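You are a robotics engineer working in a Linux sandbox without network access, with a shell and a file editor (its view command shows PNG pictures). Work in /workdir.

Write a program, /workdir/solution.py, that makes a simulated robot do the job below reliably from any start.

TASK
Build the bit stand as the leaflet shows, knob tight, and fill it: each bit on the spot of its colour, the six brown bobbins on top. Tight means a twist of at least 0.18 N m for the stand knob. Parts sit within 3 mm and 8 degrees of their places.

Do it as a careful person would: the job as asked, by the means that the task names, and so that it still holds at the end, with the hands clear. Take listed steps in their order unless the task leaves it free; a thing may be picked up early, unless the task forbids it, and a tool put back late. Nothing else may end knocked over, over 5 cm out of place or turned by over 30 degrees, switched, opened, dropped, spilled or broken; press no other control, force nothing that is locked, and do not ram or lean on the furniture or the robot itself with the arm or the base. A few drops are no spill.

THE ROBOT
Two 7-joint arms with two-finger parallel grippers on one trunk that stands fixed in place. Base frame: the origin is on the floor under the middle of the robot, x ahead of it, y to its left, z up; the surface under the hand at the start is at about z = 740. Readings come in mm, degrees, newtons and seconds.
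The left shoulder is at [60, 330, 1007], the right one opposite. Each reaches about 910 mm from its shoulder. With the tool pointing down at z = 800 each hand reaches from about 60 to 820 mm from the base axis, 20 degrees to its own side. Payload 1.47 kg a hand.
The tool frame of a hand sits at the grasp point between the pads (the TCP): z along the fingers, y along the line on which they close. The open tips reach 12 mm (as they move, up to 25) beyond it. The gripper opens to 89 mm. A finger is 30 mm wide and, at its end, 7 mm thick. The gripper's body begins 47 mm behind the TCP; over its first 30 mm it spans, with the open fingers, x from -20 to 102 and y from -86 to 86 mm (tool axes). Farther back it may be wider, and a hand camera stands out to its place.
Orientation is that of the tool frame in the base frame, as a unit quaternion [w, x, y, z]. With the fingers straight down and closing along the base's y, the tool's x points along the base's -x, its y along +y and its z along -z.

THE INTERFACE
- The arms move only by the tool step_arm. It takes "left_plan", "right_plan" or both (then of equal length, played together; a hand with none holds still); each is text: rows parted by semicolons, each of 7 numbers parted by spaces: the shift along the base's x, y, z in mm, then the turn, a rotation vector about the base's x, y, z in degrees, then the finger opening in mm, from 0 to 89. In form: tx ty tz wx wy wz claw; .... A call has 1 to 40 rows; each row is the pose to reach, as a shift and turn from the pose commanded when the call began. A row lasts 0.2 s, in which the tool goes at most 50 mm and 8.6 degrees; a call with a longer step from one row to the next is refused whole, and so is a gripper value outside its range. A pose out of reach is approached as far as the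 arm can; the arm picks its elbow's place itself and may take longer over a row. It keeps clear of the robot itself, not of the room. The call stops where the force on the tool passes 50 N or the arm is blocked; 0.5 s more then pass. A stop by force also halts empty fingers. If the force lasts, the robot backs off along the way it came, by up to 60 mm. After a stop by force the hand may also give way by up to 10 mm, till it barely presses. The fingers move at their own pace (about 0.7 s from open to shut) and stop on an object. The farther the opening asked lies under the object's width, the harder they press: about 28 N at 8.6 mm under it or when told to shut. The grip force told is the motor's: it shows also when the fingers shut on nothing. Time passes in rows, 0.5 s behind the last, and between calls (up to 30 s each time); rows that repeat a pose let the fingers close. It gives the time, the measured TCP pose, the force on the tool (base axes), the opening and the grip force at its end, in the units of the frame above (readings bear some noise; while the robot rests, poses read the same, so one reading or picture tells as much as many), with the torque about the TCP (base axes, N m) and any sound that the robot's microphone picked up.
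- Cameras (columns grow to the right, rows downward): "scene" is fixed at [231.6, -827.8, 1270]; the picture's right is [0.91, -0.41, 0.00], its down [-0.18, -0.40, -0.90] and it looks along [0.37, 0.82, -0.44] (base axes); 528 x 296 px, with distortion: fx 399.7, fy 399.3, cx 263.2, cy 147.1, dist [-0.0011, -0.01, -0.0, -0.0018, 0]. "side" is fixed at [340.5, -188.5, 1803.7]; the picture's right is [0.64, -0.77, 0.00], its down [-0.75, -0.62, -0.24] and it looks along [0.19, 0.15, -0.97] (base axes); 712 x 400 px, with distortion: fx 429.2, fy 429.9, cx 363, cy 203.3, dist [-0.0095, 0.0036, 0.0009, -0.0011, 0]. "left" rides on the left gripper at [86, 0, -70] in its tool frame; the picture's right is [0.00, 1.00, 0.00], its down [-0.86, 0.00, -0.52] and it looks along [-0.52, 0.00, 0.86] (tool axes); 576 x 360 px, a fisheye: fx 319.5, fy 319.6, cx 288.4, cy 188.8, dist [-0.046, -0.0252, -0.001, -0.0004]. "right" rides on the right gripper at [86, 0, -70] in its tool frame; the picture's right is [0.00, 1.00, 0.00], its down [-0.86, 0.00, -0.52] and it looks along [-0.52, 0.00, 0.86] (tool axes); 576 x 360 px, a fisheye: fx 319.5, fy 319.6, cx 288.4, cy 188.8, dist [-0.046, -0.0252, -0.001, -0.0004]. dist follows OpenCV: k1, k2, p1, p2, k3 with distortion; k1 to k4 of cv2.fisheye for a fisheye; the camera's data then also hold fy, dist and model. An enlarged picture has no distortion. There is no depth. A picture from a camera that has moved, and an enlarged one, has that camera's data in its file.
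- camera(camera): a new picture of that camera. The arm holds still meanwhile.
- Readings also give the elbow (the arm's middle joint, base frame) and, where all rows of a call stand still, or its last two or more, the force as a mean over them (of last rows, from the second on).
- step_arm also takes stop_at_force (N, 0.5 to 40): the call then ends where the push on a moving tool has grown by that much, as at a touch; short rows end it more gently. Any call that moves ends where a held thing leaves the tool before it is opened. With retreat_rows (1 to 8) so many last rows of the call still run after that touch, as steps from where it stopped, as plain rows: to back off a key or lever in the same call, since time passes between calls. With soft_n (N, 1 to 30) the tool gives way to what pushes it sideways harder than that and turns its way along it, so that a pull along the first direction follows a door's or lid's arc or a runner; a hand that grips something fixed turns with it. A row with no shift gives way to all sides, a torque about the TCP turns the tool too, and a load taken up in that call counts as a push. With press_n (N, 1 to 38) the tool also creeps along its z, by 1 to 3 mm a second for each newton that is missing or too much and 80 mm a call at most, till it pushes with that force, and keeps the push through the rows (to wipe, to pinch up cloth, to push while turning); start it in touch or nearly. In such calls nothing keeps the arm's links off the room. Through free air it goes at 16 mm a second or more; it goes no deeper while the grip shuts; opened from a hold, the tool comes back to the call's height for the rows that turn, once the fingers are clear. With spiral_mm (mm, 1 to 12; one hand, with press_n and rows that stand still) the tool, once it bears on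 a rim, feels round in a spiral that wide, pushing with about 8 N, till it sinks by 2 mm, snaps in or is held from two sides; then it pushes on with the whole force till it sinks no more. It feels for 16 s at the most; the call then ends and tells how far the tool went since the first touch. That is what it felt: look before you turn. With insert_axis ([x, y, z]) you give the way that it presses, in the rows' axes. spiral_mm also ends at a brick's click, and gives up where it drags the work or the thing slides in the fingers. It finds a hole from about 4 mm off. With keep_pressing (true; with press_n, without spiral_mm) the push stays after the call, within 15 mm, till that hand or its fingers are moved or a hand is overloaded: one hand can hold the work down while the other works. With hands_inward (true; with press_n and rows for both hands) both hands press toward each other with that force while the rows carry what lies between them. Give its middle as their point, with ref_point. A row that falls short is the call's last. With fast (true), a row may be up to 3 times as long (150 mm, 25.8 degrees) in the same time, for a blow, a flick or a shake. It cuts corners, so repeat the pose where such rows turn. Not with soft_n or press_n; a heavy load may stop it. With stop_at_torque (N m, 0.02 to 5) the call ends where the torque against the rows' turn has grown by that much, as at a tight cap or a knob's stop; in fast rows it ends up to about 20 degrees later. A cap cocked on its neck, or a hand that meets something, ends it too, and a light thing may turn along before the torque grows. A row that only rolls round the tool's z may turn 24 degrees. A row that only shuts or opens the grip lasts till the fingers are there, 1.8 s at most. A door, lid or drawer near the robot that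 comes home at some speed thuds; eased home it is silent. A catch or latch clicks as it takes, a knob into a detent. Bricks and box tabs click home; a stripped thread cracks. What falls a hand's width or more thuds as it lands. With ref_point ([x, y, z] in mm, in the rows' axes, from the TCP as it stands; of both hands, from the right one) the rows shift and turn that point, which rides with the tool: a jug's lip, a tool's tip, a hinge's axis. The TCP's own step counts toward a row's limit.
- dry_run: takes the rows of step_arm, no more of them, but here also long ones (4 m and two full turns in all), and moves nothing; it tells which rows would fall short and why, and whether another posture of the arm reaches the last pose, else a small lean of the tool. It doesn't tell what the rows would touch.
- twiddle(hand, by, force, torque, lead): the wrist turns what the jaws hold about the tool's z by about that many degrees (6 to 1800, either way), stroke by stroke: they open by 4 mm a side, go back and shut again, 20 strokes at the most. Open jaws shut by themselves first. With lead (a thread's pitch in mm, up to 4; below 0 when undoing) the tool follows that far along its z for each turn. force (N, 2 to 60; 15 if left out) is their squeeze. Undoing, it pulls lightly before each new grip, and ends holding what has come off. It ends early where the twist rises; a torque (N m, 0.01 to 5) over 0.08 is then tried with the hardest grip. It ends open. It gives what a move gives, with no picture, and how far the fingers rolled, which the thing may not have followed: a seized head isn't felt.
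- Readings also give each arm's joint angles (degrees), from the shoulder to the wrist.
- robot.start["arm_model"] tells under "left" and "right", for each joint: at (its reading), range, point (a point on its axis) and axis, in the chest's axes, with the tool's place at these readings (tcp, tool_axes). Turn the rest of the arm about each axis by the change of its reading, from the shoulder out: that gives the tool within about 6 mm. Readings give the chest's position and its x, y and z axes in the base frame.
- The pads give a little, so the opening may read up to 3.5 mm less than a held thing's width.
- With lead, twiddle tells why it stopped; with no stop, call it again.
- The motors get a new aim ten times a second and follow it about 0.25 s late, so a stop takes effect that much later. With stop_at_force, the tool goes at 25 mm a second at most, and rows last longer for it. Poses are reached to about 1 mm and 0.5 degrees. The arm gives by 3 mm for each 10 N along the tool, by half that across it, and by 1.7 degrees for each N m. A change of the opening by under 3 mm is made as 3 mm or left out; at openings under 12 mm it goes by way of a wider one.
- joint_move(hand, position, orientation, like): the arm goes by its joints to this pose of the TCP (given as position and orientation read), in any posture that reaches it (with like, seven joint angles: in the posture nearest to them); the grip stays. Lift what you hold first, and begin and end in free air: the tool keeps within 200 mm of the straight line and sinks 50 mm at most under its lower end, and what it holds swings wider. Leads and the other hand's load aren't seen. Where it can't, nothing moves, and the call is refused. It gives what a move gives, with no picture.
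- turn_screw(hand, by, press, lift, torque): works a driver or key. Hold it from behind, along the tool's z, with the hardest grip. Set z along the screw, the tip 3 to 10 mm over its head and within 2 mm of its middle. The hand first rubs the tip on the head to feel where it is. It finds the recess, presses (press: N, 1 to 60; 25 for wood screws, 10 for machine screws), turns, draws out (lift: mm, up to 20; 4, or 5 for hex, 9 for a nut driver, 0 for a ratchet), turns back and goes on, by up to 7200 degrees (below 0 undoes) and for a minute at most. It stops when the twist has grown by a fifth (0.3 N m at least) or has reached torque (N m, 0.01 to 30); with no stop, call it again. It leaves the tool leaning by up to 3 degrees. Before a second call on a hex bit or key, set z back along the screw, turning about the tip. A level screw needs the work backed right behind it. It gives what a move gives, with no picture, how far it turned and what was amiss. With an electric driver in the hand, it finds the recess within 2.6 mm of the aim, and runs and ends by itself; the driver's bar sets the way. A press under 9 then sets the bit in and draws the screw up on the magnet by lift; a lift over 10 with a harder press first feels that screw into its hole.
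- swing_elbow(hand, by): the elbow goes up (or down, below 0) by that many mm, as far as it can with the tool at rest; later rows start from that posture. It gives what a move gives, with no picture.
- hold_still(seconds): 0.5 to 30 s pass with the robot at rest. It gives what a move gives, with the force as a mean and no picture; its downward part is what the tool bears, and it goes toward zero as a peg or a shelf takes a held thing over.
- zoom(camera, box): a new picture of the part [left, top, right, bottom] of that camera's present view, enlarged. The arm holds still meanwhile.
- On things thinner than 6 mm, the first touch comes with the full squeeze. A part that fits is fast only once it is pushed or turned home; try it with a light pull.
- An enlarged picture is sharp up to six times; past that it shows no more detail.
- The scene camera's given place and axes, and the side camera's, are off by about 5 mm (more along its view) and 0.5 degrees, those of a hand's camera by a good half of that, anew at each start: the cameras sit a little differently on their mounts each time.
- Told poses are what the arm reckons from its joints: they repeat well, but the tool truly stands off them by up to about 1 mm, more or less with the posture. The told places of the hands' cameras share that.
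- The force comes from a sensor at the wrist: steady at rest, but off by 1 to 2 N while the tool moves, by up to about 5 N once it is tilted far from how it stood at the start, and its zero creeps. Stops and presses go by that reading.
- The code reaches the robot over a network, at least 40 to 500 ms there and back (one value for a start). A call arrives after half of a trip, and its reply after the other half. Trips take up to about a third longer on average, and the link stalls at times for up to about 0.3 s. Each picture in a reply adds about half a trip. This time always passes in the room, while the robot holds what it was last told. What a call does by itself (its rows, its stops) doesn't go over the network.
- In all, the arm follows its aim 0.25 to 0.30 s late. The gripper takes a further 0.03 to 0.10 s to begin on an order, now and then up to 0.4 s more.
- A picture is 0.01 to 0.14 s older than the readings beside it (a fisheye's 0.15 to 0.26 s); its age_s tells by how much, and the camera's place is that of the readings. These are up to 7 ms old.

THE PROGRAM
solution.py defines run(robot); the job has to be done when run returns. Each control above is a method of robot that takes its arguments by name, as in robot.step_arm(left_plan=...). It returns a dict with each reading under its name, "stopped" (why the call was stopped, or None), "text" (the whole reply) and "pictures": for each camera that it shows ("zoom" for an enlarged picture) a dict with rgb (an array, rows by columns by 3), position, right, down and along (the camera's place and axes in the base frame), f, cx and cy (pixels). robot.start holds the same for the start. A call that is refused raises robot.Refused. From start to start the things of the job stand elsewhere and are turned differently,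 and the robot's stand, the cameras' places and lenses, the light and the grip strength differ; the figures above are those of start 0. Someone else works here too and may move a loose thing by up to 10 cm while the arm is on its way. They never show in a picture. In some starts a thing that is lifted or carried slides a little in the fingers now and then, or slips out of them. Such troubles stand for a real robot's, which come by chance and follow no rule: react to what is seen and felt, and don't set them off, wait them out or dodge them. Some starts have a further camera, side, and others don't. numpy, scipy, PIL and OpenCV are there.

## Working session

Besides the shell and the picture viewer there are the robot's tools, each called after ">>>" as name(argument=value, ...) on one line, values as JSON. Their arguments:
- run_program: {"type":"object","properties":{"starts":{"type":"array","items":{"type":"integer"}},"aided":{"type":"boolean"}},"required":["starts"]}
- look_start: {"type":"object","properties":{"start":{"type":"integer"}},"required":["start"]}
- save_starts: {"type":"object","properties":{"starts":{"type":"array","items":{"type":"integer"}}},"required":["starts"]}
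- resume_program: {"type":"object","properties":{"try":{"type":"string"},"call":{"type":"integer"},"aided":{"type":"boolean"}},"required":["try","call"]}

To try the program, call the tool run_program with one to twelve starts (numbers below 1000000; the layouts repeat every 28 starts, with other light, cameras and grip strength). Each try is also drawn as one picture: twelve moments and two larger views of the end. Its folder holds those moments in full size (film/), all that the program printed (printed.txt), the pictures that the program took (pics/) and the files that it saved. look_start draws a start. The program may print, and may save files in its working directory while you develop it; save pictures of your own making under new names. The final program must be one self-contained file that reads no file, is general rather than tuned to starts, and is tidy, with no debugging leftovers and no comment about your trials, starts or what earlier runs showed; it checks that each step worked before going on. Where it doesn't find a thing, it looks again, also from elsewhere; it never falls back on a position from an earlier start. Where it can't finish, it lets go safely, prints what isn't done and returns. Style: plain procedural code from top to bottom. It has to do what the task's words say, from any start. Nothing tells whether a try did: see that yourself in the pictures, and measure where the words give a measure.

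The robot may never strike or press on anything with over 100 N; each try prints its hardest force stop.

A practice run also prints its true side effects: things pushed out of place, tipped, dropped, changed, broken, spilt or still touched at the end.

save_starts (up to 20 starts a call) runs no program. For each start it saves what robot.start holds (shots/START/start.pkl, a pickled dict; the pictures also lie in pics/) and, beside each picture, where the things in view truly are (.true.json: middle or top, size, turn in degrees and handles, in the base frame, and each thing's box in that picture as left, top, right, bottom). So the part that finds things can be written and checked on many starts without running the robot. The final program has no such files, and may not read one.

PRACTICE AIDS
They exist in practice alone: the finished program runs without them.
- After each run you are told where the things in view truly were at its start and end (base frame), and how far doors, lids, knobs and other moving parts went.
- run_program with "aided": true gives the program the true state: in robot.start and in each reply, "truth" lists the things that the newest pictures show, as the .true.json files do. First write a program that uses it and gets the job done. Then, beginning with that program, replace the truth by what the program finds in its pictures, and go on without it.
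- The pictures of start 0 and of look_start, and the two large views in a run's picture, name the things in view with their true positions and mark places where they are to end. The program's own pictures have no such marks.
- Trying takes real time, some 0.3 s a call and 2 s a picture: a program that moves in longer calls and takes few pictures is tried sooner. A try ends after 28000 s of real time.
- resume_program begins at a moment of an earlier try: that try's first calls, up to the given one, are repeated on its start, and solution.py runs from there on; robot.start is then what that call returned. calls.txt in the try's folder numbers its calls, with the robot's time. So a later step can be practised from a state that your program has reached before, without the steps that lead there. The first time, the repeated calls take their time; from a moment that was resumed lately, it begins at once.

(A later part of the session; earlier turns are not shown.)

```bash
cd /workdir && cat src/a_head.py src/b_arm.py
```

```text
"""Builds the bit stand and fills it. Lengths are in mm, angles in degrees, poses are (position, rotation matrix)."""
from types import SimpleNamespace as Record

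import cv2
import numpy as np
from scipy.optimize import least_squares
from scipy.spatial.transform import Rotation

cv2.setNumThreads(1)

HANDS = ("left", "right")
UP = np.array([0.0, 0.0, 1.0])
TABLE = 740.0
CRUISE = 975.0  # height of the TCP for long moves
WRIST = 247.0  # its distance from the middle of the wrist

rig = Record()  # the robot, its latest readings and its calibration
world = Record()  # what is known about the things on the table


class Setback(Exception):
    """A step did not work out; its caller looks again and repeats it."""


class Surprise(Setback):
    """The stand, or something else in the hand's way, is not where it was thought to be."""


TROUBLES = (Setback, ValueError, LookupError, cv2.error)  # the last three: a picture or a plan held nothing to reckon with


# ---------------------------------------------------------------- geometry

def length(v):
    return np.linalg.norm(v, axis=-1)


def unit(v):
    v = np.asarray(v, float)
    return v / np.maximum(length(v), 1e-9)[..., None]


def turn(vector):
    return Rotation.from_rotvec(np.array(vector, float), degrees=True).as_matrix()


def turn_between(old, new):
    return Rotation.from_matrix(new @ np.swapaxes(old, -1, -2)).as_rotvec(degrees=True)


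def spin(angle):
    return turn(np.multiply.outer(angle, UP))


def heading(angle):
    return spin(angle)[..., 0]


def azimuth(v):
    return np.degrees(np.arctan2(v[..., 1], v[..., 0]))


def wrap(angle, period=360.0):
    return (angle + period / 2) % period - period / 2


def flat(v):
    return np.asarray(v, float) * [1, 1, 0]


def at_height(point, z):
    return flat(point) + z * UP


def frame(z, x=(1, 0.12, 0.05)):
    """The rotation with this z axis whose x axis is nearest to x."""
    z = unit(z)
    x = unit(x - z * np.sum(z * x, -1, keepdims=True))
    return np.stack([x, np.cross(z, x), z], -1)


def ring(radius, z, centre=(0, 0), count=32):
    return radius * heading(np.arange(count) * 360 / count) + [centre[0], centre[1], z]


def solid(profile, centre=(0, 0), count=32):
    """Points on a convex turned body; the profile lists (height, radius)."""
    return np.vstack([ring(radius, z, centre, count) for z, radius in profile])


def changed(record, **fields):
    return Record(**{**vars(record), **fields})


def placed(thing, points):
    """Points of a thing's own frame in the frame that its pose is given in."""
    return points @ thing.R.T + thing.p


def within(p, R, thing):
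    """The thing with its pose given in the frame (p, R)."""
    return changed(thing, p=(thing.p - p) @ R, R=R.T @ thing.R)


def out_of(p, R, thing):
    return changed(thing, p=p + R @ thing.p, R=R @ thing.R)


def grid(*axes):
    return np.stack(np.meshgrid(*axes, indexing="ij"), -1)


# ---------------------------------------------------------------- arms

def connect(robot):
    start = robot.start
    rig.robot, rig.readings, rig.grip, rig.busy = robot, dict(start), None, None
    rig.claw = {hand: min(start[hand + "_grip_width"], 89) for hand in HANDS}
    rig.lens = {hand: start["pictures"].get(hand) or robot.camera(camera=hand)["pictures"][hand] for hand in HANDS}
    rig.offset = {hand: np.zeros(6) for hand in HANDS}
    rig.wood = {hand: np.array([0.14, -0.25]) for hand in HANDS}
    rig.arm = {}
    chest, chest_axes = np.array(start["chest position"]), np.array(start["chest axes"])
    for hand in HANDS:
        model = start["arm_model"][hand]
        rig.arm[hand] = Record(
            at=np.array(model["at"]), range=np.array(model["range"]), points=chest + model["point"] @ chest_axes,
            axes=unit(model["axis"] @ chest_axes), tcp=chest + model["tcp"] @ chest_axes,
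            tool=(model["tool_axes"] @ chest_axes).T)


def shoulder(hand):
    return rig.arm[hand].points[0]


def side_of(hand):
    return 1 if hand == "left" else -1


def other(hand):
    return "left" if hand == "right" else "right"


def pose(hand):
    w, x, y, z = rig.readings[hand + "_orientation"]
    return np.array(rig.readings[hand + "_position"], float), Rotation.from_quat([x, y, z, w]).as_matrix()


def opening(hand):
    return rig.readings[hand + "_grip_width"]


def forward(hand, joints):
    """For rows of joint angles: the tool's poses, and a point and an axis for every joint."""
    arm = rig.arm[hand]
    turns = turn(((joints - arm.at)[..., None] * arm.axes).reshape(-1, 3)).reshape(-1, 7, 3, 3)
    R, shift = np.tile(np.eye(3), (len(joints), 1, 1)), 0
    points, axes = [], []
    for i in range(7):
        points.append(R @ arm.points[i] + shift)
        axes.append(R @ arm.axes[i])
        R = R @ turns[:, i]
        shift = points[i] - R @ arm.points[i]
    return R @ arm.tcp + shift, R @ arm.tool, np.stack(points, 1), np.stack(axes, 1)


def postures(hand, p, R):
    """Elbow-up joint angles for rows of tool poses, and how many degrees each leaves to spare (below 0: out of reach)."""
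    arm = rig.arm[hand]
    p, R = np.reshape(p, (-1, 3)), np.reshape(R, (-1, 3, 3))
    joints = np.tile([0.0, 15, 0, 100, 0, 55, 0], (len(p), 1))
    joints[:, 0] = arm.axes[0, 2] * azimuth(p - WRIST * R[:, :, 2] - shoulder(hand))
    stiffness = np.array([0, 0, 0.3, 0, 0.1, 0])
    for i in range(32):
        tcp, tool, points, axes = forward(hand, joints)
        miss = np.hstack([(p - tcp) / 300, np.cross(tool[:, :, 2], R[:, :, 2])])
        swing = np.cross(tool[:, None, :, 2], np.cross(axes, tool[:, None, :, 2]))
        J = np.concatenate([np.cross(axes, tcp[:, None] - points) / 300, swing], 2)[:, :6]
        JJ = J @ J.transpose(0, 2, 1)
        pull = -np.radians(joints[:, :6]) * stiffness * (i < 24)
        wish = J @ miss[..., None] + 1e-3 * pull[..., None]
        change = np.degrees(np.linalg.solve(JJ + 1e-3 * np.eye(6), wish)[..., 0])
        joints[:, :6] += change * np.minimum(1, 20 / (np.abs(change).max(1, keepdims=True) + 1e-9))
    tcp, tool, points, axes = forward(hand, joints)
    joints[:, 6] = np.sum(turn_between(tool, R) * axes[:, 6], 1)
    spare = np.minimum(joints - arm.range[:, 0], arm.range[:, 1] - joints).min(1)
    elbow = (points[:, 3] - shoulder(hand)) * [1, side_of(hand), 1]
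    behind = np.where(elbow[:, 0] < 30, 32 - elbow[:, 1], 99)  # the elbow stays off what is behind and beside the shoulder
    across = np.minimum(length(flat(points[:, 5] - shoulder(other(hand)))) - 300, side_of(hand) * points[:, 5, 1] + 260) / 3
    spare = np.min([spare, joints[:, 3] - 27, behind, across], 0)
    missed = (length(p - tcp) > 1) | (np.sum(tool[:, :, 2] * R[:, :, 2], 1) < 0.9999)
    return joints, np.where(missed, -99, spare)


def command(name, **arguments):
    try:
        reply = getattr(rig.robot, name)(**arguments)
    except rig.robot.Refused as refusal:
        raise Setback(f"{name} was refused: {refusal}")
    rig.readings.update(reply)
    return reply


def play(hand, rows, **options):
    """Plays rows of (shift, turn) at the present opening; tells why the call stopped, if it did."""
    plan = "; ".join(" ".join(f"{v:.3f}" for v in [*row, rig.claw[hand]]) for row in rows)
    stopped = command("step_arm", **{hand + "_plan": plan}, **options)["stopped"]
    if stopped and "left the tool" in stopped:
        raise Setback("the part slipped out of the fingers")
    return stopped


def bump(hand):
    """Notes the pose in which the hand met something, so that it comes from another side next time."""
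    world.bumps.append(pose(hand))
    raise Surprise(f"the {hand} hand met something on its way")


def arrive(hand, p, stopped):
    if stopped:
        bump(hand)
    if length(pose(hand)[0] - p) > 6:
        raise Surprise(f"the {hand} hand did not get where it was sent")


def rows_to(hand, p, R=None, stride=40.0):
    p0, R0 = pose(hand)
    whole = np.r_[p - p0, np.zeros(3) if R is None else turn_between(R0, R)]
    count = int(np.clip(np.ceil(max(length(whole[:3]) / stride, length(whole[3:]) / 8)), 1, 40))
    return np.outer(np.arange(1, count + 1) / count, whole)


def glide(hand, p, R=None, **options):
    """Moves the tool along a straight line; goes on once if it falls short, as it does after a push."""
    stopped = play(hand, rows_to(hand, p, R), **options)
    if not stopped and length(pose(hand)[0] - p) > 2.5:
        stopped = play(hand, rows_to(hand, p, R), **options)
    arrive(hand, p, stopped)


def nudge(hand, shift, **options):
    glide(hand, pose(hand)[0] + shift, **options)


def feel_down(hand, depth, force=3, stride=None, **options):
    """Lowers the tool till it touches; tells how far it went."""
    before = pose(hand)[0]
    play(hand, rows_to(hand, before - depth * UP, stride=stride or max(2, depth / 12)), stop_at_force=force, **options)
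    return (before - pose(hand)[0])[2]


def set_claw(hand, width):
    rig.claw[hand] = float(np.clip(width, 0, 89))
    play(hand, np.zeros((3, 6)))


def swing(hand, goal, p=None, R=None, splits=3):
    """Goes to a posture by the joints. Where the tool would sag or stray on the way, goes by a raised halfway posture."""
    path = np.linspace(rig.readings[hand + "_joint angles"], goal, 11)
    tcps, tools = forward(hand, path)[:2]
    strays = tcps - np.linspace(tcps[0], tcps[-1], 11)
    if splits == 0 or (strays[:, 2].min() > -30 and length(strays).max() < 150):
        x, y, z, w = Rotation.from_matrix(tools[-1] if R is None else R).as_quat().tolist()
        position = (tcps[-1] if p is None else p).tolist()
        try:
            stopped = command("joint_move", hand=hand, position=position, orientation=[w, x, y, z], like=goal.tolist())["stopped"]
        except Setback:
            if splits == 0:
                raise
        else:
            if stopped:
                raise Setback(f"the {hand} arm was stopped on its way")
            return
    halfways = path[5] + np.outer(np.arange(-20, 21), [0, 0.6, 0, 0.8, 0, 0, 0])
    swing(hand, halfways[np.abs(forward(hand, halfways)[0][:, 2] - tcps[[0, -1], 2].mean() - 15).argmin()], splits=splits - 1)
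    swing(hand, goal, p, R, splits - 1)


def joint_move(hand, p, R):
    joints, spare = postures(hand, p, R)
    if spare[0] < 3:
        raise Setback(f"a pose is out of the {hand} arm's reach")
    swing(hand, joints[0], p, R)


def above(hand, p, R, share=1.0):
    """The point at this share of the way from a pose up to cruising height, which bends inward where the arm would be stretched."""
    lift = np.maximum(CRUISE - p[..., 2:], 0) * UP
    reach = p + lift - WRIST * R[..., 2] - shoulder(hand)
    return p + share * lift - share ** 2 * np.clip(length(reach) - 700, 0, 0.4 * length(lift))[..., None] * unit(flat(reach))


def climb(hand, p, R, shares, **options):
    """Follows the way up from a pose, or down to it."""
    points = np.array([above(hand, p, R, share) for share in shares])
    arrive(hand, points[-1], play(hand, np.c_[points - pose(hand)[0], 0 * points], **options))


def rise(hand):
    if pose(hand)[0][2] < CRUISE - 15:
        climb(hand, *pose(hand), np.linspace(0, 1, 7)[1:])


def park(hand):
    """Takes the hand to its side of the table, from where its camera overlooks the stand."""
    p, inward = np.array([450, 495 * side_of(hand), 1015]), unit([0.3, -side_of(hand), 0])
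    if length(pose(hand)[0] - p) > 20:
        rise(hand)
        joint_move(hand, p, frame(0.5 * inward - UP, -inward))


def travel(hand, p, R):
    """Goes up, over and carefully down to a pose, with the other arm out of the way unless it is at work."""
    if rig.busy != other(hand):
        park(other(hand))
    rise(hand)
    joint_move(hand, above(hand, p, R), R)
    if p[2] < CRUISE - 1:
        climb(hand, p, R, np.linspace(1, 0, 7)[1:], stop_at_force=5)
```

```bash
cd /workdir && cat src/c_eye.py src/d_models.py
```

```text
# ---------------------------------------------------------------- hand cameras

CAMERA_AT = np.array([86.3, 0.0, -69.8])
CAMERA_AXES = frame([-0.517, 0, 0.856], [0, 1, 0])


def camera_pose(eye, target, outward):
    """The tool pose that puts the camera at eye, looking at target, with the fingers on the side opposite to outward."""
    along = unit(target - eye)
    R = frame(along, np.cross(along, outward)) @ CAMERA_AXES.T
    return eye - R @ CAMERA_AT, R


def look(hand, target, span, wait=0.6):
    """An enlarged picture that shows about span mm around the target."""
    if wait:
        command("hold_still", seconds=wait)
    p, R = pose(hand)
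    lens = rig.lens[hand]
    x, y, z = ray = (R.T @ (target - p) - CAMERA_AT - rig.offset[hand][:3]) @ CAMERA_AXES
    angle = np.arctan2(np.hypot(x, y), z)
    radius = lens["f"] * angle * (1 + lens["dist"][0] * angle ** 2 + lens["dist"][1] * angle ** 4)
    half = int(np.clip(lens["f"] * np.arctan(span / 2 / length(ray)), 40, 170))
    height, width = lens["rgb"].shape[:2]
    middle = np.clip([lens["cx"], lens["cy"]] + radius * unit([x, y]), half, [width - half, height - half])
    u, v = (int(c) for c in middle)
    picture = command("zoom", camera=hand, box=[u - half, v - half, u + half, v + half])["pictures"]["zoom"]
    return view_of(picture, hand)


def view_of(picture, hand):
    image = np.log(cv2.GaussianBlur(picture["rgb"].astype(np.float32), (0, 0), 0.9) + 12)
    tool = frame(picture["along"], np.array(picture["right"])) @ CAMERA_AXES.T
    view = mounted(Record(hand=hand, image=image, level=np.median(image[::8, ::8].mean(2)), f=picture["f"], tool=tool,
                          centre=np.array([picture["cx"], picture["cy"]]), tcp=picture["position"] - tool @ CAMERA_AT))
    clear = np.ones(image.shape[:2], np.uint8)
    for points, _ in finger_shape(opening(hand)):
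        finger = np.vstack([points, points + [0, 10 * np.sign(points[0, 1]), -30]])
        cv2.fillConvexPoly(clear, cv2.convexHull(project(view, view.tcp + finger @ tool.T).astype(np.int32)), 0)
    view.clear = cv2.erode(clear, np.ones((5, 5)))
    return view


def mounted(view, offset=None):
    """The view from a camera that sits off its told place by a shift and a turn in the tool's axes."""
    offset = rig.offset[view.hand] if offset is None else offset
    return changed(view, eye=view.tcp + view.tool @ (CAMERA_AT + offset[:3]), axes=(view.tool @ turn(offset[3:]) @ CAMERA_AXES).T)


def project(view, points):
    c = (points - view.eye) @ view.axes.T
    return c[..., :2] / np.maximum(c[..., 2:], 1) * view.f + view.centre


def inside(view, pixels, margin=3):
    """Whether pixels lie in the picture and clear of the fingers."""
    nearest = np.clip(pixels, margin, np.array(view.clear.shape[::-1]) - 1 - margin)
    return (nearest == pixels).all(-1) & (view.clear[nearest[..., 1].astype(int), nearest[..., 0].astype(int)] > 0)


def sample(image, pixels):
    pixels = pixels.astype(np.float32)
    return cv2.remap(image, pixels[..., 0], pixels[..., 1], cv2.INTER_LINEAR, borderMode=cv2.BORDER_REPLICATE)


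def seen_at(view, points):
    """The colours seen at a table of points."""
    return sample(view.image, project(view, points))


# ---------------------------------------------------------------- fitting a shape's outline to pictures
# A shape is a list of convex parts (points, rank). A part of rank above 0 hides the outlines of parts of no higher rank.

def hull(view, points):
    pixels = project(view, points)
    order = cv2.convexHull(pixels.astype(np.float32), returnPoints=False)[:, 0]
    order = np.append(order, order[0])
    sides = np.diff(pixels[order], axis=0)
    return Record(points=points[order], pixels=pixels[order], sides=length(sides) + 1e-9, normals=unit(sides[:, ::-1] * [1, -1]),
                  low=pixels.min(0), high=pixels.max(0))


def covers(part, pixels):
    return (pixels @ part.normals.T - np.sum(part.pixels[:-1] * part.normals, 1)).max(1) < 1.5


def outline(view, shape, p, R, screens=()):
    """Points along a shape's visible outline, denser where it bends, and its normals in the picture. Screens stand before it."""
    parts = [(hull(view, points @ R.T + p), rank) for points, rank in shape]
    blocks = parts + [(hull(view, points), np.inf) for points in screens]
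    found_points, found_normals = [], []
    for part, rank in parts:
        bends = length(np.roll(part.normals, 1, 0) - np.roll(part.normals, -1, 0))
        weights = part.sides + bends * part.sides.sum() / 30
        ends = np.cumsum(weights)
        along = np.arange(1, ends[-1], max(3, ends[-1] / 300))
        k = np.searchsorted(ends, along)
        share = ((ends[k] - along) / weights[k])[:, None]
        points = part.points[k] * share + part.points[k + 1] * (1 - share)
        pixels = project(view, points)
        keep = inside(view, pixels)
        for block, block_rank in blocks:
            if block is not part and block_rank >= max(rank, 1) and (block.low < part.high).all() and (block.high > part.low).all():
                keep &= ~covers(block, pixels)
        found_points.append(points[keep])
        found_normals.append(part.normals[k][keep])
    return np.vstack(found_points), np.vstack(found_normals)


def edge_profiles(view, points, normals, reach):
    """How clear (0 to 1) an edge along the outline is, at every half pixel across it."""
    steps = np.arange(-reach - 1, reach + 1.01, 0.5)
    line = project(view, points)[:, None] + steps[None, :, None] * normals[:, None]
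    tangents = (normals[:, ::-1] * [1, -1])[:, None]
    before, here, after = (sample(view.image, line + k * tangents) for k in (-1.5, 0, 1.5))
    mean = (before + here + after) / 3
    strength = np.maximum(length(mean[:, 4:] - mean[:, :-4]) / 2 - 0.7 * length(after - before)[:, 2:-2] / 3, 0)
    return strength / (strength + 0.04)


def outline_motion(view, points, normals, pivot):
    """The pixels that outline points move along their normals for each mm of shift and degree of turn."""
    c = (points - view.eye) @ view.axes.T
    gain = np.c_[normals, -np.sum(normals * c[:, :2], 1) / c[:, 2]] * (view.f / c[:, 2:]) @ view.axes
    return np.c_[gain, np.radians(np.cross(points - pivot, gain))]


def profile_at(profiles, offsets):
    rows, width = profiles.shape
    columns = np.clip(np.rint(offsets * 2 + (width - 1) / 2).astype(np.int32), 0, width - 1)
    return profiles.ravel()[columns + np.arange(rows) * width]


def nearest_edges(profiles, offsets):
    rows, width = np.arange(len(profiles)), profiles.shape[1]
    steps = (np.arange(width) - (width - 1) / 2) / 2
    k = np.clip((profiles * np.exp(-0.5 * ((steps - offsets[:, None]) / 1.5) ** 2)).argmax(1), 2, width - 3)
    for _ in range(2):
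        left, here, right = profiles[rows, k - 1], profiles[rows, k], profiles[rows, k + 1]
        k = np.clip(k + (right > here) - (left > np.maximum(here, right)), 2, width - 3)
    left, here, right = profiles[rows, k - 2], profiles[rows, k], profiles[rows, k + 2]
    return steps[k] + np.clip(0.5 * (left - right) / np.minimum(left - 2 * here + right, -1e-4), -0.5, 0.5), here


def freedom(shifts=(0, 0, 0), turns=(0, 0, 0), axes=np.eye(3)):
    """The ways in which a fit may change a pose, each by its likely amount, along and about the given axes."""
    return np.array([np.r_[axes[:, i] * s, 0, 0, 0] for i, s in enumerate(shifts) if s]
                    + [np.r_[0, 0, 0, axes[:, i] * a] for i, a in enumerate(turns) if a])


def fit(views, shape, p, R, ways, screens=(), scales=(1, 0.3, 0.1)):
    """The pose near (p, R) in which the shape's outline lies best on edges in all views, and how well it does (0 to 1)."""
    chance = np.random.default_rng(0)
    total, score = np.zeros(len(ways)), 0.0
    for scale in scales:
        traces = [(view, *outline(view, shape, p, R, screens)) for view in views]
        if sum(len(points) for _, points, _ in traces) < 20:
            return p, R, 0.0
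        motion = np.vstack([outline_motion(*trace, p) for trace in traces]) @ ways.T
        reach = int(np.clip(2.5 * scale * length(motion).max() + 3, 5, 80))
        profiles = np.vstack([edge_profiles(*trace, reach) for trace in traces if len(trace[1])])
        some = slice(None, None, max(1, len(motion) // 250))
        change, spread = np.zeros(len(ways)), np.eye(len(ways)) * scale ** 2
        blur = scale * np.sqrt(np.mean(length(motion) ** 2))
        while blur > 0.7:
            blurred = cv2.GaussianBlur(profiles[some], (0, 0), sigmaX=max(0.6 * blur, 1), sigmaY=0.01)
            trials = np.vstack([change, chance.multivariate_normal(change, spread, 500)])
            merit = profile_at(blurred, trials @ motion[some].T).mean(1) - 0.003 * length(trials + total) ** 2
            best = trials[np.argsort(-merit)[:25]]
            change, spread, blur = best[:5].mean(0), 0.6 * np.cov(best.T) + 0.25 * spread, 0.62 * blur
        for _ in range(3):
            edges, clarity = nearest_edges(profiles, motion @ change)
            weight = clarity ** 2 / (1 + ((edges - motion @ change) / 0.7) ** 2)
            change = np.linalg.solve(motion.T @ (weight[:, None] * motion) + np.eye(len(ways)), motion.T @ (weight * edges) - total)
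        total += change
        p, R = p + change @ ways[:, :3], turn(change @ ways[:, 3:]) @ R
        score = float(profile_at(profiles, motion @ change).mean())
    return p, R, score


# ---------------------------------------------------------------- shapes of the parts and of the hand
# Every part is a turned body. Its frame sits on its axis at its waist, with z upward as assembled.

SHANK = 1.45  # radius
HEADS = {  # (height above the shank's tip, radius)
    "grey": [(32, 11), (39, 11), (41, 3)],
    "green": [(30, 5.4), (42, 9.7)],
    "blue": [(36.1 + 7.9 * np.sin(a), 7.9 * np.cos(a)) for a in np.radians(np.arange(-75, 91, 15))],
    "orange": [(28, 6.5), (38, 6.5), (41.5, 5.9), (44.5, 4.5), (48, 1.3)],
    "pink": [(30, 8), (42, 8), (42.7, 3)],
    "purple": [(32, 9.5), (34, 11), (39, 11), (41, 9.5)],
    "red": [(31, 10.1), (42, 10.1)],
    "yellow": [(33, 11.1), (41, 11.1)],
    "black": [(27.1, 6), (42.3, 6), (47.1, 2.8)],
    "white": [(28, 7), (36, 7), (48, 1.4)],
    "brown": [(29.1, 6.5), (42, 6.5)],
}
LOWER_BITS = ("grey", "green", "blue", "orange", "pink", "purple", "red", "yellow", "black", "white")  # the leaflet's order
SPOTS = ("white", "black", "yellow", "red", "purple", "pink", "orange", "blue", "green", "grey")  # anticlockwise from above
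BASE_RADIUS, BASE_THICKNESS, ROD_HEIGHT, THREAD_PITCH = 90.0, 21.3, 98.5, 1.5
SOCKET_HEIGHT, SOCKET_FLOOR = 12.3, -0.5  # above the wood
MAT_THICKNESS, RACK_THICKNESS = 9.0, 4.0
BASE_SOCKETS = ring(66, 0, count=10)
TIER_SOCKETS = ring(34.3, 11, count=6)
SEATS = {"spacer": 0.0, "tier": 30.3, "knob": 87.7}  # heights above the base's top

SHANK_PROFILE = [(0, 0.65), (0.4, 1.15), (1.2, SHANK)]
PROFILES = {colour: [SHANK_PROFILE + [(head[0][0], SHANK)], head] for colour, head in HEADS.items()}
PROFILES["spacer"] = [[(0, 14.5), (0.5, 15), (29.5, 15), (30, 14.5)]]
PROFILES["tier"] = [[(0, 45), (11, 45)], [(11, 10.9), (57.7, 10.9)]]
PROFILES["knob"] = [[(0, 11.2), (18.3, 11.2)], [(18.3, 15.1), (28, 15.1), (33.5, 9)]]
FACES = {  # circles on the end faces: (the way they face, height, radius)
    "spacer": [(1, 30, 14.5), (1, 30, 5.2), (-1, 0, 14.5), (-1, 0, 5.2)],
    "tier": [(1, 57.7, 10.9), (1, 57.7, 5)],
    "knob": [(1, 33.5, 9), (-1, 0, 11.2), (-1, 0, 4.2)],
}
WAIST = {"grey": 35.5, "green": 40.5, "blue": 36.1, "orange": 34, "pink": 36, "purple": 36.5, "red": 36.5, "yellow": 37,
         "black": 34.7, "white": 32.5, "brown": 35.5, "spacer": 15, "tier": 46, "knob": 23}  # height at which a part is gripped
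PROFILES = {kind: [np.array(profile) - [WAIST[kind], 0] for profile in profiles] for kind, profiles in PROFILES.items()}
SHADES = {"grey": (-0.6, 0.25), "white": (0.25, 2), "black": (-3, -0.55), "brown": (-1.2, 0.5), "spacer": (-3, 0.1), "knob": (-3, 0.1)}
TINTS = {"grey": (-0.17, 0.24), "green": (-0.6, -0.12), "blue": (-0.51, 0.62), "orange": (0.36, -0.37), "pink": (0.26, 0.33),
         "purple": (0.17, 0.76), "red": (0.7, 0.1), "yellow": (0.01, -0.79), "black": (-0.17, 0.26), "white": (-0.15, 0.19),
         "brown": (0.22, -0.09), "spacer": (0.16, 0.03), "knob": (0.16, 0.03)}  # log red and blue over green, against the base's wood


def socket_shape(foot):
    top = foot[2] + SOCKET_HEIGHT
    return [(solid([(foot[2], 4.9), (top - 0.5, 4.9), (top, 4.4)], foot, 20), 2), (ring(3.05, top, foot, 20), 3)]


def sockets_shape(feet):
    return [part for foot in feet for part in socket_shape(foot)]


def slab(size, z):
    return grid([-size[0] / 2, size[0] / 2], [-size[1] / 2, size[1] / 2], [z]).reshape(-1, 3)


SHAPES = {kind: [(solid(profile), rank + 1) for rank, profile in enumerate(profiles)] for kind, profiles in PROFILES.items()}
SHAPES["tier"] += sockets_shape(TIER_SOCKETS - WAIST["tier"] * UP)
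BASE_SHAPE = [(ring(14.4, 0, foot), 0) for foot in BASE_SOCKETS] + sockets_shape(BASE_SOCKETS)
ROD_SHAPE = [(solid([(0, 4), (ROD_HEIGHT - 1, 4), (ROD_HEIGHT, 3)]), 3)]
MAT_SIZE, LEAFLET_SIZE, LEAFLET_LEAN = (310, 761), (297, 420), 20
RACKS = [((88, 204), grid([-26.8, 26.8], np.arange(-2, 3) * 42.3, [0]).reshape(-1, 3)),  # size, posts
         ((82, 115), grid([-24.7, 24.7], np.arange(-1, 2) * 42.4, [0]).reshape(-1, 3))]


def finger_drop(width):
    """How much less far the fingers reach at this opening than when nearly shut."""
    return 54.9 - np.sqrt(55 ** 2 - (width / 2 - 9) ** 2)


def finger_shape(width):
    shape = []
    for half, inner, outer, back, front, corner in ((15, 0, 2, -13.5, 23.5, 3), (16, 2, 7, -15.5, 25, 4)):
        arc = corner * heading(np.arange(0, 91, 22.5))[:, :2]
        quarter = arc + [half - corner, (front - back) / 2 - corner]
        rim = np.vstack([quarter * signs for signs in ((1, 1), (1, -1), (-1, 1), (-1, -1))])
        rim[:, 1] += (front + back) / 2 - finger_drop(width)
        for side in (-1, 1):
            faces = [np.insert(rim, 1, side * (width / 2 + y), 1) for y in (inner, outer)]
            shape.append((np.vstack(faces), 2 if inner == 0 else 1))
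    return shape
```

```bash
cd /workdir && cat src/e_scene.py
```

```text
# ---------------------------------------------------------------- finding the mat, the racks, the leaflet and the base

CELL = 1.5  # of the map of the table
MAP = grid(310 + CELL * np.arange(400), -600 + CELL * np.arange(800), [0])[:, :, 0]
OVERHEAD = Record(eye=1e4 * UP, axes=np.diag([1.0, -1, -1]), f=1e4, centre=np.array([500, 500]), clear=np.ones((1000, 1000)))


def chroma(colour):
    return colour[..., [0, 2]] - colour[..., [1]]


def tint(view, colour):
    return chroma(colour) - rig.wood[view.hand]


def colours_at(views, points):
    """The tints seen at these points, from all views that show them."""
    return np.vstack([tint(view, sample(view.image, project(view, points[None])))[0, inside(view, project(view, points))]
                      for view in views])


def edge_field(image, blur):
    """Per pixel, the direction across the edge there as a complex number of twice its angle, of size 0 to 1."""
    slope = (cv2.Sobel(image, -1, 1, 0) + 1j * cv2.Sobel(image, -1, 0, 1)) / 8
    field = np.sum(slope ** 2, -1) / (np.sum(np.abs(slope) ** 2, -1) + 0.025 ** 2)
    return cv2.GaussianBlur(np.dstack([field.real, field.imag]).astype(np.float32), (0, 0), blur)


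def table_map(views, z, measure):
    """The mean over the views of a measure of their pictures, laid flat on the map at this height."""
    total, count = 0, 1e-6
    for view in views:
        pixels = project(view, MAP + z * UP)
        shown = inside(view, pixels, 8)[..., None]
        total, count = total + shown * measure(view, sample(cv2.blur(view.image, (3, 3)), pixels)), count + shown
    return total / count


def match_flat(views, shape, z, angles, allowed=True):
    """The place and turn at which the shape, seen from above at this height, lies best on edges."""
    field = np.fft.fft2(table_map(views, z, lambda view, image: edge_field(image, 1.2)) @ [1, 1j])
    points, normals = outline(OVERHEAD, shape, np.zeros(3), np.eye(3))
    across = normals @ [1j, -1]
    best = (-1, None, None)
    for angle in angles:
        cells = np.rint(points @ spin(angle).T / CELL).astype(int)
        pattern = np.zeros(field.shape, np.complex64)
        np.add.at(pattern, (cells[:, 0], cells[:, 1]), (across * np.exp(-1j * np.radians(angle))) ** 2 / len(points))
        score = np.fft.ifft2(field * np.fft.fft2(pattern).conj()).real * allowed
        if score.max() > best[0]:
            best = (score.max(), MAP[np.unravel_index(score.argmax(), score.shape)] + z * UP, spin(angle))
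    return best[1:]


def showing(views, points):
    return [view for view in views if inside(view, project(view, np.atleast_2d(points))).any()]


def showing_whole(views, point, radius):
    return [view for view in views if inside(view, project(view, point + ring(radius, 0, count=12))).all()]


def find_base(views, z, leeway):
    """Finds the base by its rim and spots, with its top near this height; their colours tell how it is turned."""
    p, R = match_flat(views, BASE_SHAPE[:10] + [(ring(BASE_RADIUS, -1, count=90), 0)], z, range(0, 36, 2))
    views = showing(views, p + BASE_SOCKETS)
    p, R, _ = fit(views, BASE_SHAPE, p, R, freedom((2, 2, leeway), (0, 0, 1.5)))
    seen = {i: colours_at(views, p + R @ foot + ring(11, 0)) for i, foot in enumerate(BASE_SOCKETS) if views}
    seen = {i: np.median(tints, 0) for i, tints in seen.items() if len(tints) > 8}
    if len(seen) < 6:
        raise Setback("the base is not in sight")
    R = R @ spin(36 * np.argmin([sum(length(seen[i] - TINTS[SPOTS[i - k]]) for i in seen) for k in range(10)]))
    screens = [body for job in world.jobs if job.done for body in bodies(out_of(p, R, job))]
    p, R, score = fit(views, BASE_SHAPE, p, R, freedom((0.5, 0.5, 0), (0, 0, 0.5)), screens, scales=(1, 0.3))
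    if score < 0.35:
        raise Setback("the base is not in sight")
    world.base = Record(p=p, R=R)


def find_slab(views, size, posts, z, angles):
    shape = [(slab(size, 0), 0)]
    p, R = match_flat(views, shape, z, angles)
    p, R, _ = fit(views, shape + sockets_shape(posts), p, R, freedom((1.5, 1.5, 0), (0, 0, angles[1] - angles[0])))
    return Record(p=p, R=R, size=size, posts=posts)


def find_leaflet(views):
    """The leaflet's foot is where the table beyond the mat turns paper white."""
    paper = table_map(views, world.table, lambda view, image: 1.0 * (tint(view, image) @ [-1, 1] > 0.17)[..., None])[..., 0] > 0.5
    beyond = (MAP - world.mat.p) @ world.mat.R[:, 0] > MAT_SIZE[0] / 2 + 4
    patch = cv2.morphologyEx((paper & beyond).astype(np.uint8), cv2.MORPH_OPEN, np.ones((3, 5)))
    columns = np.flatnonzero(patch.sum(0) > 4)
    foot = MAP[patch.argmax(0)[columns], columns]
    world.leaflet = None
    if len(foot) > 100:
        foot = foot[np.abs(foot[:, 0] - np.median(foot[:, 0])) < 15]
        windows = np.abs(foot[:, 1] - MAP[0, :, 1:2]) < LEAFLET_SIZE[1] / 2
        middle = MAP[0, windows.sum(1) == windows.sum(1).max(), 1].mean()
        along = np.median(foot[len(foot) // 2:] - foot[:(len(foot) + 1) // 2], 0)
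        p, R = np.array([np.median(foot[:, 0]), middle, world.table]), spin(azimuth(along) - 90) @ turn([0, LEAFLET_LEAN - 90, 0])
        p, R, _ = fit(views, [(slab(LEAFLET_SIZE, 0) + [LEAFLET_SIZE[0] / 2, 0, 0], 0)], p, R, freedom((2, 6, 0), (0, 0, 0.5)))
        world.leaflet = Record(p=p, R=R)


def find_furnishings(views):
    mat_top = world.base.p[2] - BASE_THICKNESS
    world.table = mat_top - MAT_THICKNESS
    world.mat = find_slab(views, MAT_SIZE, np.empty((0, 3)), mat_top, np.arange(-10, 10.1, 0.5))
    near = azimuth(world.mat.R[:, 0]) + np.arange(-12, 12.1, 1.5)
    world.racks = [find_slab(views, size, posts, mat_top + RACK_THICKNESS, near) for size, posts in RACKS]
    find_leaflet(views)


def ground(points):
    """The height of the table, mat, rack or base under each point."""
    height = np.full(np.shape(points)[:-1], world.table)
    for top in [world.mat] + world.racks:
        height = np.where((np.abs((points - top.p) @ top.R[:, :2]) < np.array(top.size) / 2).all(-1), top.p[2], height)
    return np.where(length(flat(points - world.base.p)) < BASE_RADIUS, world.base.p[2], height)


def behind_leaflet(points):
    if world.leaflet is None:
        return np.zeros(np.shape(points)[:-1], bool)
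    local = (flat(points) - flat(world.leaflet.p)) @ world.leaflet.R
    return (local[..., 0] > 5) & (np.abs(local[..., 1]) < LEAFLET_SIZE[1] / 2 + 40)


# ---------------------------------------------------------------- finding the loose parts

AXES = np.vstack([UP * np.cos(np.radians(tilt)) + ring(np.sin(np.radians(tilt)), 0, count=count) for tilt, count in
                  ((0, 1), (15, 12), (35, 24), (55, 45), (76, 72), (90, 72), (110, 72), (130, 45), (155, 18), (180, 1))])


def depth_below(kind, axis):
    """How far the part reaches below its waist when its axis points this way."""
    z, radius = np.vstack(PROFILES[kind]).T
    rise = np.asarray(axis)[..., 2:]
    return np.max(radius * np.sqrt(np.maximum(1 - rise ** 2, 0)) - z * rise, -1)


def girth(kind):
    return 2 * PROFILES[kind][-1][:, 1].max()


def along_ray(view, pixel, z):
    ray = np.append((pixel - view.centre) / view.f, 1) @ view.axes
    return view.eye + np.multiply.outer((z - view.eye[2]) / ray[2], ray)


def bodies(part):
    return [placed(part, points) for points, _ in SHAPES[part.kind]]


def likeness(view, kind, colours):
    """How well (0 to 1) colours of this view suit a kind of part."""
    spread = 0.15 if kind in SEATS else 0.08 + 0.1 * length(np.subtract(TINTS[kind], TINTS["grey"]))
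    darkest, lightest = SHADES.get(kind, (-1.2, 0.7))
    light = colours.mean(-1) - view.level
    return np.exp(-0.5 * (length(tint(view, colours) - TINTS[kind]) / spread) ** 4) * (light > darkest) * (light < lightest)


def sheen(middle, one_side, other_side):
    """How much (0 to 1) the middle looks like a steel shank between its sides."""
    brighter = np.maximum(middle[..., 2] - np.maximum(one_side[..., 2], other_side[..., 2]), 0)
    unlike = np.sqrt(np.maximum(np.sum((middle - one_side) * (middle - other_side), -1), 0))
    return np.maximum(brighter / (brighter + 0.08), 0.6 * unlike / (unlike + 0.15))


def peaks(values, size, least):
    rows, columns = np.nonzero((values == cv2.dilate(values, np.ones((size, size)))) & (values > least))
    return np.c_[columns, rows]


def patch_hints(likes):
    """Patches of a part's colour."""
    for kind, like in likes.items():
        core = 8 if kind in SEATS else 3
        like = cv2.morphologyEx(like, cv2.MORPH_CLOSE, np.ones((1, 1) if kind == "grey" else (8, 8)))
        patch = cv2.GaussianBlur(like, (0, 0), core) - cv2.GaussianBlur(like, (0, 0), 3 * core + 3)
        yield from ((kind, pixel) for pixel in peaks(patch, 11, 0.4))


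def disc_hints(image, likes):
    """Grey discs: the grey bit on its head shows nothing else."""
    spokes = grid(np.arange(-13, 14), np.arange(-13, 14)) @ [1j, 1]
    rim = (np.abs(np.abs(spokes) - girth("grey") / 2) < 0.8) * np.exp(2j * np.angle(spokes))
    rim, disc, field = rim / np.abs(rim).sum(), np.abs(spokes) < 9, edge_field(image, 0.7)
    roundness = cv2.filter2D(field[..., 0], -1, rim.real) + cv2.filter2D(field[..., 1], -1, rim.imag)
    grey = cv2.filter2D(likes["grey"], -1, disc / disc.sum()) > 0.85
    yield from (("grey", pixel) for pixel in peaks(roundness * grey, 11, 0.35))


def shank_hints(image, likes):
    """Heads at the ends of bright thin lines."""
    ways, lines = heading(np.arange(0, 180, 6))[:, :2], []
    for x, y in ways:
        shifts = [np.array([[1, 0, k * y], [0, 1, -k * x]]) for k in (-3, 3)]
        sides = [cv2.warpAffine(image, shift, image.shape[1::-1], borderMode=cv2.BORDER_REPLICATE) for shift in shifts]
        stroke = cv2.line(np.zeros((27, 27), np.float32), *((round(13 + k * x), round(13 + k * y)) for k in (-12, 12)), 1)
        lines.append(cv2.filter2D(sheen(image, *sides), -1, stroke / stroke.sum()))
    lines = np.array(lines)
    for column, row in peaks(lines.max(0), 13, 0.45):
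        for side in (-1, 1):
            path = [column, row] + side * np.outer(np.arange(17, 25), ways[lines[:, row, column].argmax()])
            yield from ((kind, path.mean(0)) for kind in HEADS if sample(likes[kind], path[None]).mean() > 0.5)


def hints(view):
    """Kinds and pixels of possible parts, from the picture scaled to a pixel per mm."""
    scale = length(along_ray(view, view.centre, world.table + 15) - view.eye) / view.f
    image = cv2.resize(view.image, None, fx=scale, fy=scale, interpolation=cv2.INTER_AREA)
    likes = {kind: likeness(view, kind, image).astype(np.float32) for kind in TINTS}
    found = [*patch_hints(likes), *disc_hints(image, likes), *shank_hints(image, likes)]
    return [(kind, (pixel + 0.5) / scale - 0.5) for kind, pixel in found]


def shank_sheen(view, kind, waists, axes):
    """For rows of poses of a bit, the mean sheen along its shank; a neutral 0.3 where that is out of sight."""
    heights = np.r_[-8, -4, np.linspace(3, HEADS[kind][0][0] - 2, 10)] - WAIST[kind]
    line = waists[:, None] + heights[:, None] * axes[:, None]
    across = np.cross(axes, unit(view.eye - waists))
    pixels = [project(view, line + k * unit(across)[:, None]) for k in (0, -3, 3)]
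    facing = np.sum(axes * unit(view.eye - waists), 1, keepdims=True)
    bare = (heights[-1] + 2 - heights) * length(across)[:, None] > facing * girth(kind) / 2
    marks = np.where(bare & inside(view, pixels[0]), sheen(*(sample(view.image, row) for row in pixels)), 0.3)
    return marks[:, 2:].mean(1) * (1 - 0.7 * marks[:, :2].min(1) ** 2)


def credit(view, kind, waists, axes):
    """For rows of poses, how well (0 to 1) the view bears them out: the part's colour just inside its rim, another outside."""
    z, radius = np.vstack(PROFILES[kind][kind in HEADS:]).T
    sight = frame(waists - view.eye)
    around = (sight @ ring(1, 0, count=16).T).transpose(0, 2, 1)
    rise = np.sum(around * axes[:, None], -1, keepdims=True)
    k = np.argmax(z * rise + radius * np.sqrt(np.maximum(1 - rise ** 2, 0)), -1)[..., None]
    rim = z[k] * axes[:, None] + radius[k] * unit(around - rise * axes[:, None])
    rim, around = (np.hstack([v, (v + np.roll(v, 1, 1)) / 2]) for v in (rim, around))
    pixels = [project(view, waists[:, None] + rim + step * around) for step in (-1.6, 1.6)]
    within, without = (sample(view.image, row) for row in pixels)
    contrast = length(within - without)
    marks = (0.15 + 0.85 * likeness(view, kind, within)) * contrast / (contrast + 0.15) * (1 - 0.5 * likeness(view, kind, without) * (kind != "grey"))
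    head = np.where(inside(view, pixels[1]), marks, 0.25).mean(1)
    return np.sqrt(head * (0.15 + 0.85 * shank_sheen(view, kind, waists, axes))) if kind in HEADS else head


def floors_at(view, pixel):
    """The heights on which a part at this pixel could rest."""
    tier_top = world.base.p[2] + SEATS["tier"] + TIER_SOCKETS[0, 2]
    off_axis = length(flat(along_ray(view, pixel, tier_top + 7) - world.base.p)) if job_of("tier").done else np.inf
    return [ground(along_ray(view, pixel, world.table + 20))] * int(off_axis > 38) + [tier_top] * int(off_axis < 65)


def best_poses(views, kind, pixel, floor):
    """Tries the ways in which a part near this pixel of the first view could rest; the likeliest one (of a knob: either way round)."""
    slant = np.abs(AXES[:, 2])
    odds = np.where((slant < (0.22 if kind in SEATS else 0.4)) | (slant == 1), 1, 0.8)
    waists, axes = along_ray(views[0], pixel, floor + depth_below(kind, AXES)) + 4 * flat(AXES) * (kind == "knob"), AXES
    for final in (False, True):
        score = np.mean([credit(view, kind, waists, axes) for view in views], 0) * odds
        if not final:
            chosen = np.r_[np.argsort(-score)[:10], 0, -1]
            shifts = np.vstack([0 * UP, ring(0.09 * girth(kind), 0, count=8), ring(0.2 * girth(kind), 0, count=14)])
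            waists, axes, odds = (waists[chosen, None] + shifts).reshape(-1, 3), *(np.repeat(v[chosen], len(shifts), 0) for v in (axes, odds))
    best = [np.argmax(score * (side * axes @ axes[score.argmax()] > 0)) for side in ((1, -1) if kind == "knob" else (1,))]
    return [Record(kind=kind, p=waists[i], R=frame(axes[i]), score=score[i]) for i in best]


def across_sight(view, part, shift, tilt, depth=0):
    """A part's freedom to shift across the line of sight, to tilt, and to shift along that line."""
    return np.vstack([freedom((shift, shift, depth), axes=frame(part.p - view.eye)),
                      freedom(turns=(tilt, tilt, tilt * (part.kind == "tier")), axes=part.R)])


def refit(views, part, ways, screens=(), shape=None):
    """The part's pose from these views, near the given one."""
    facing = unit(np.mean([view.eye for view in views], 0) - part.p) @ part.R[:, 2]
    faces = [(height, radius) for side, height, radius in FACES.get(part.kind, []) if side * facing > 0.4]
    rings = [(ring(radius, height - WAIST[part.kind]), 4 + i) for i, (height, radius) in enumerate(faces)]
    p, R, score = fit(views, (shape or SHAPES[part.kind]) + rings, part.p, part.R, ways, screens)
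    return Record(kind=part.kind, p=p, R=R, score=score)


def same_place(one, another):
    """Whether two guesses claim the same head or the same shank."""
    middles = [placed(part, PROFILES[part.kind][0][:, 0].mean() * UP) for part in (one, another)]
    reach = 0.35 * (girth(one.kind) + girth(another.kind))
    return length(flat(one.p - another.p)) < reach or (
        length(flat(middles[0] - middles[1])) < 14 and abs(np.cross(one.R[:, 2], another.R[:, 2])[2]) < 0.15
        and abs(np.cross(one.R[:, 2], middles[0] - middles[1])[2]) < 3 and one.R[:, 2] @ another.R[:, 2] < 0)


def find_tier(views):
    """The tier is found by the rim of its disc, anywhere off the base."""
    z = world.table + 18
    p, _ = match_flat(views, [(ring(45, 0, count=90), 0)], z, [0], length(flat(MAP - world.base.p)) > 110)
    views = showing(views, p)
    views = [view for view in views if view.hand == views[0].hand]
    if not views:
        return []
    guesses = [Record(kind="tier", p=p + (WAIST["tier"] - 11) * UP, R=spin(angle)) for angle in range(0, 60, 12)]
    tier = max((refit(views, guess, across_sight(views[0], guess, 4, 5, 3)) for guess in guesses), key=lambda guess: guess.score)
    tier = refit(views, tier, across_sight(views[0], tier, 3, 4, 2))
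    return [changed(tier, score=tier.score + 0.15)]


def mean_credit(views, part):
    return np.mean([credit(view, part.kind, part.p[None], part.R[None, :, 2]) for view in views])


def wholeness(views, part):
    """How well (0 to 1) the part's outline lies on edges all the way round."""
    traces = [(view, *outline(view, SHAPES[part.kind], part.p, part.R)) for view in views]
    clarity = np.concatenate([edge_profiles(*trace, 1).max(1) for trace in traces if len(trace[1])] or [[0]])
    return np.exp(np.log(clarity + 0.05).mean())


def certainty(views, part):
    """How sure (0 to 1) a fitted guess is. A grey head has the mat's colour, so it takes an unbroken outline to tell one."""
    looks = mean_credit(views, part)
    return min(wholeness(views, part), looks + 0.12) + 0.03 if part.kind == "grey" else np.sqrt(part.score * looks)


def explained(view, kind, pixel):
    """Whether this pixel shows a part of this kind that is fitted already."""
    return any(covers(hull(view, bodies(part)[-1]), pixel[None])[0] for part in fitted() if part.kind == kind)


def detect(views, kinds):
    """The parts of these kinds that the views show, the surest first."""
    guesses = []
    for view in views:
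        for kind, pixel in hints(view):
            if kind not in kinds or not inside(view, pixel, 8) or explained(view, kind, pixel):
                continue
            for floor in floors_at(view, pixel):
                point = along_ray(view, pixel, floor + 7)
                if not behind_leaflet(point):
                    seeing = [view] + [v for v in showing_whole(views, point, 18) if v is not view and v.hand == view.hand]
                    guesses += [(guess, seeing) for guess in best_poses(seeing, kind, pixel, floor)]
    parts = find_tier(views) if "tier" in kinds and views else []
    for guess, seeing in sorted(guesses, key=lambda entry: -entry[0].score):
        if guess.score > 0.3 and not any(same_place(part, guess) and part.score > 0.65 and part.kind in HEADS for part in parts):
            part = refit(seeing, guess, across_sight(seeing[0], guess, 1.5, 6, 4 * (len(seeing) > 1)))
            parts.append(changed(part, score=certainty(seeing, part)))
    parts.sort(key=lambda part: -part.score)
    return [part for i, part in enumerate(parts) if part.score > 0.45 and not any(same_place(part, surer) for surer in parts[:i])]
```

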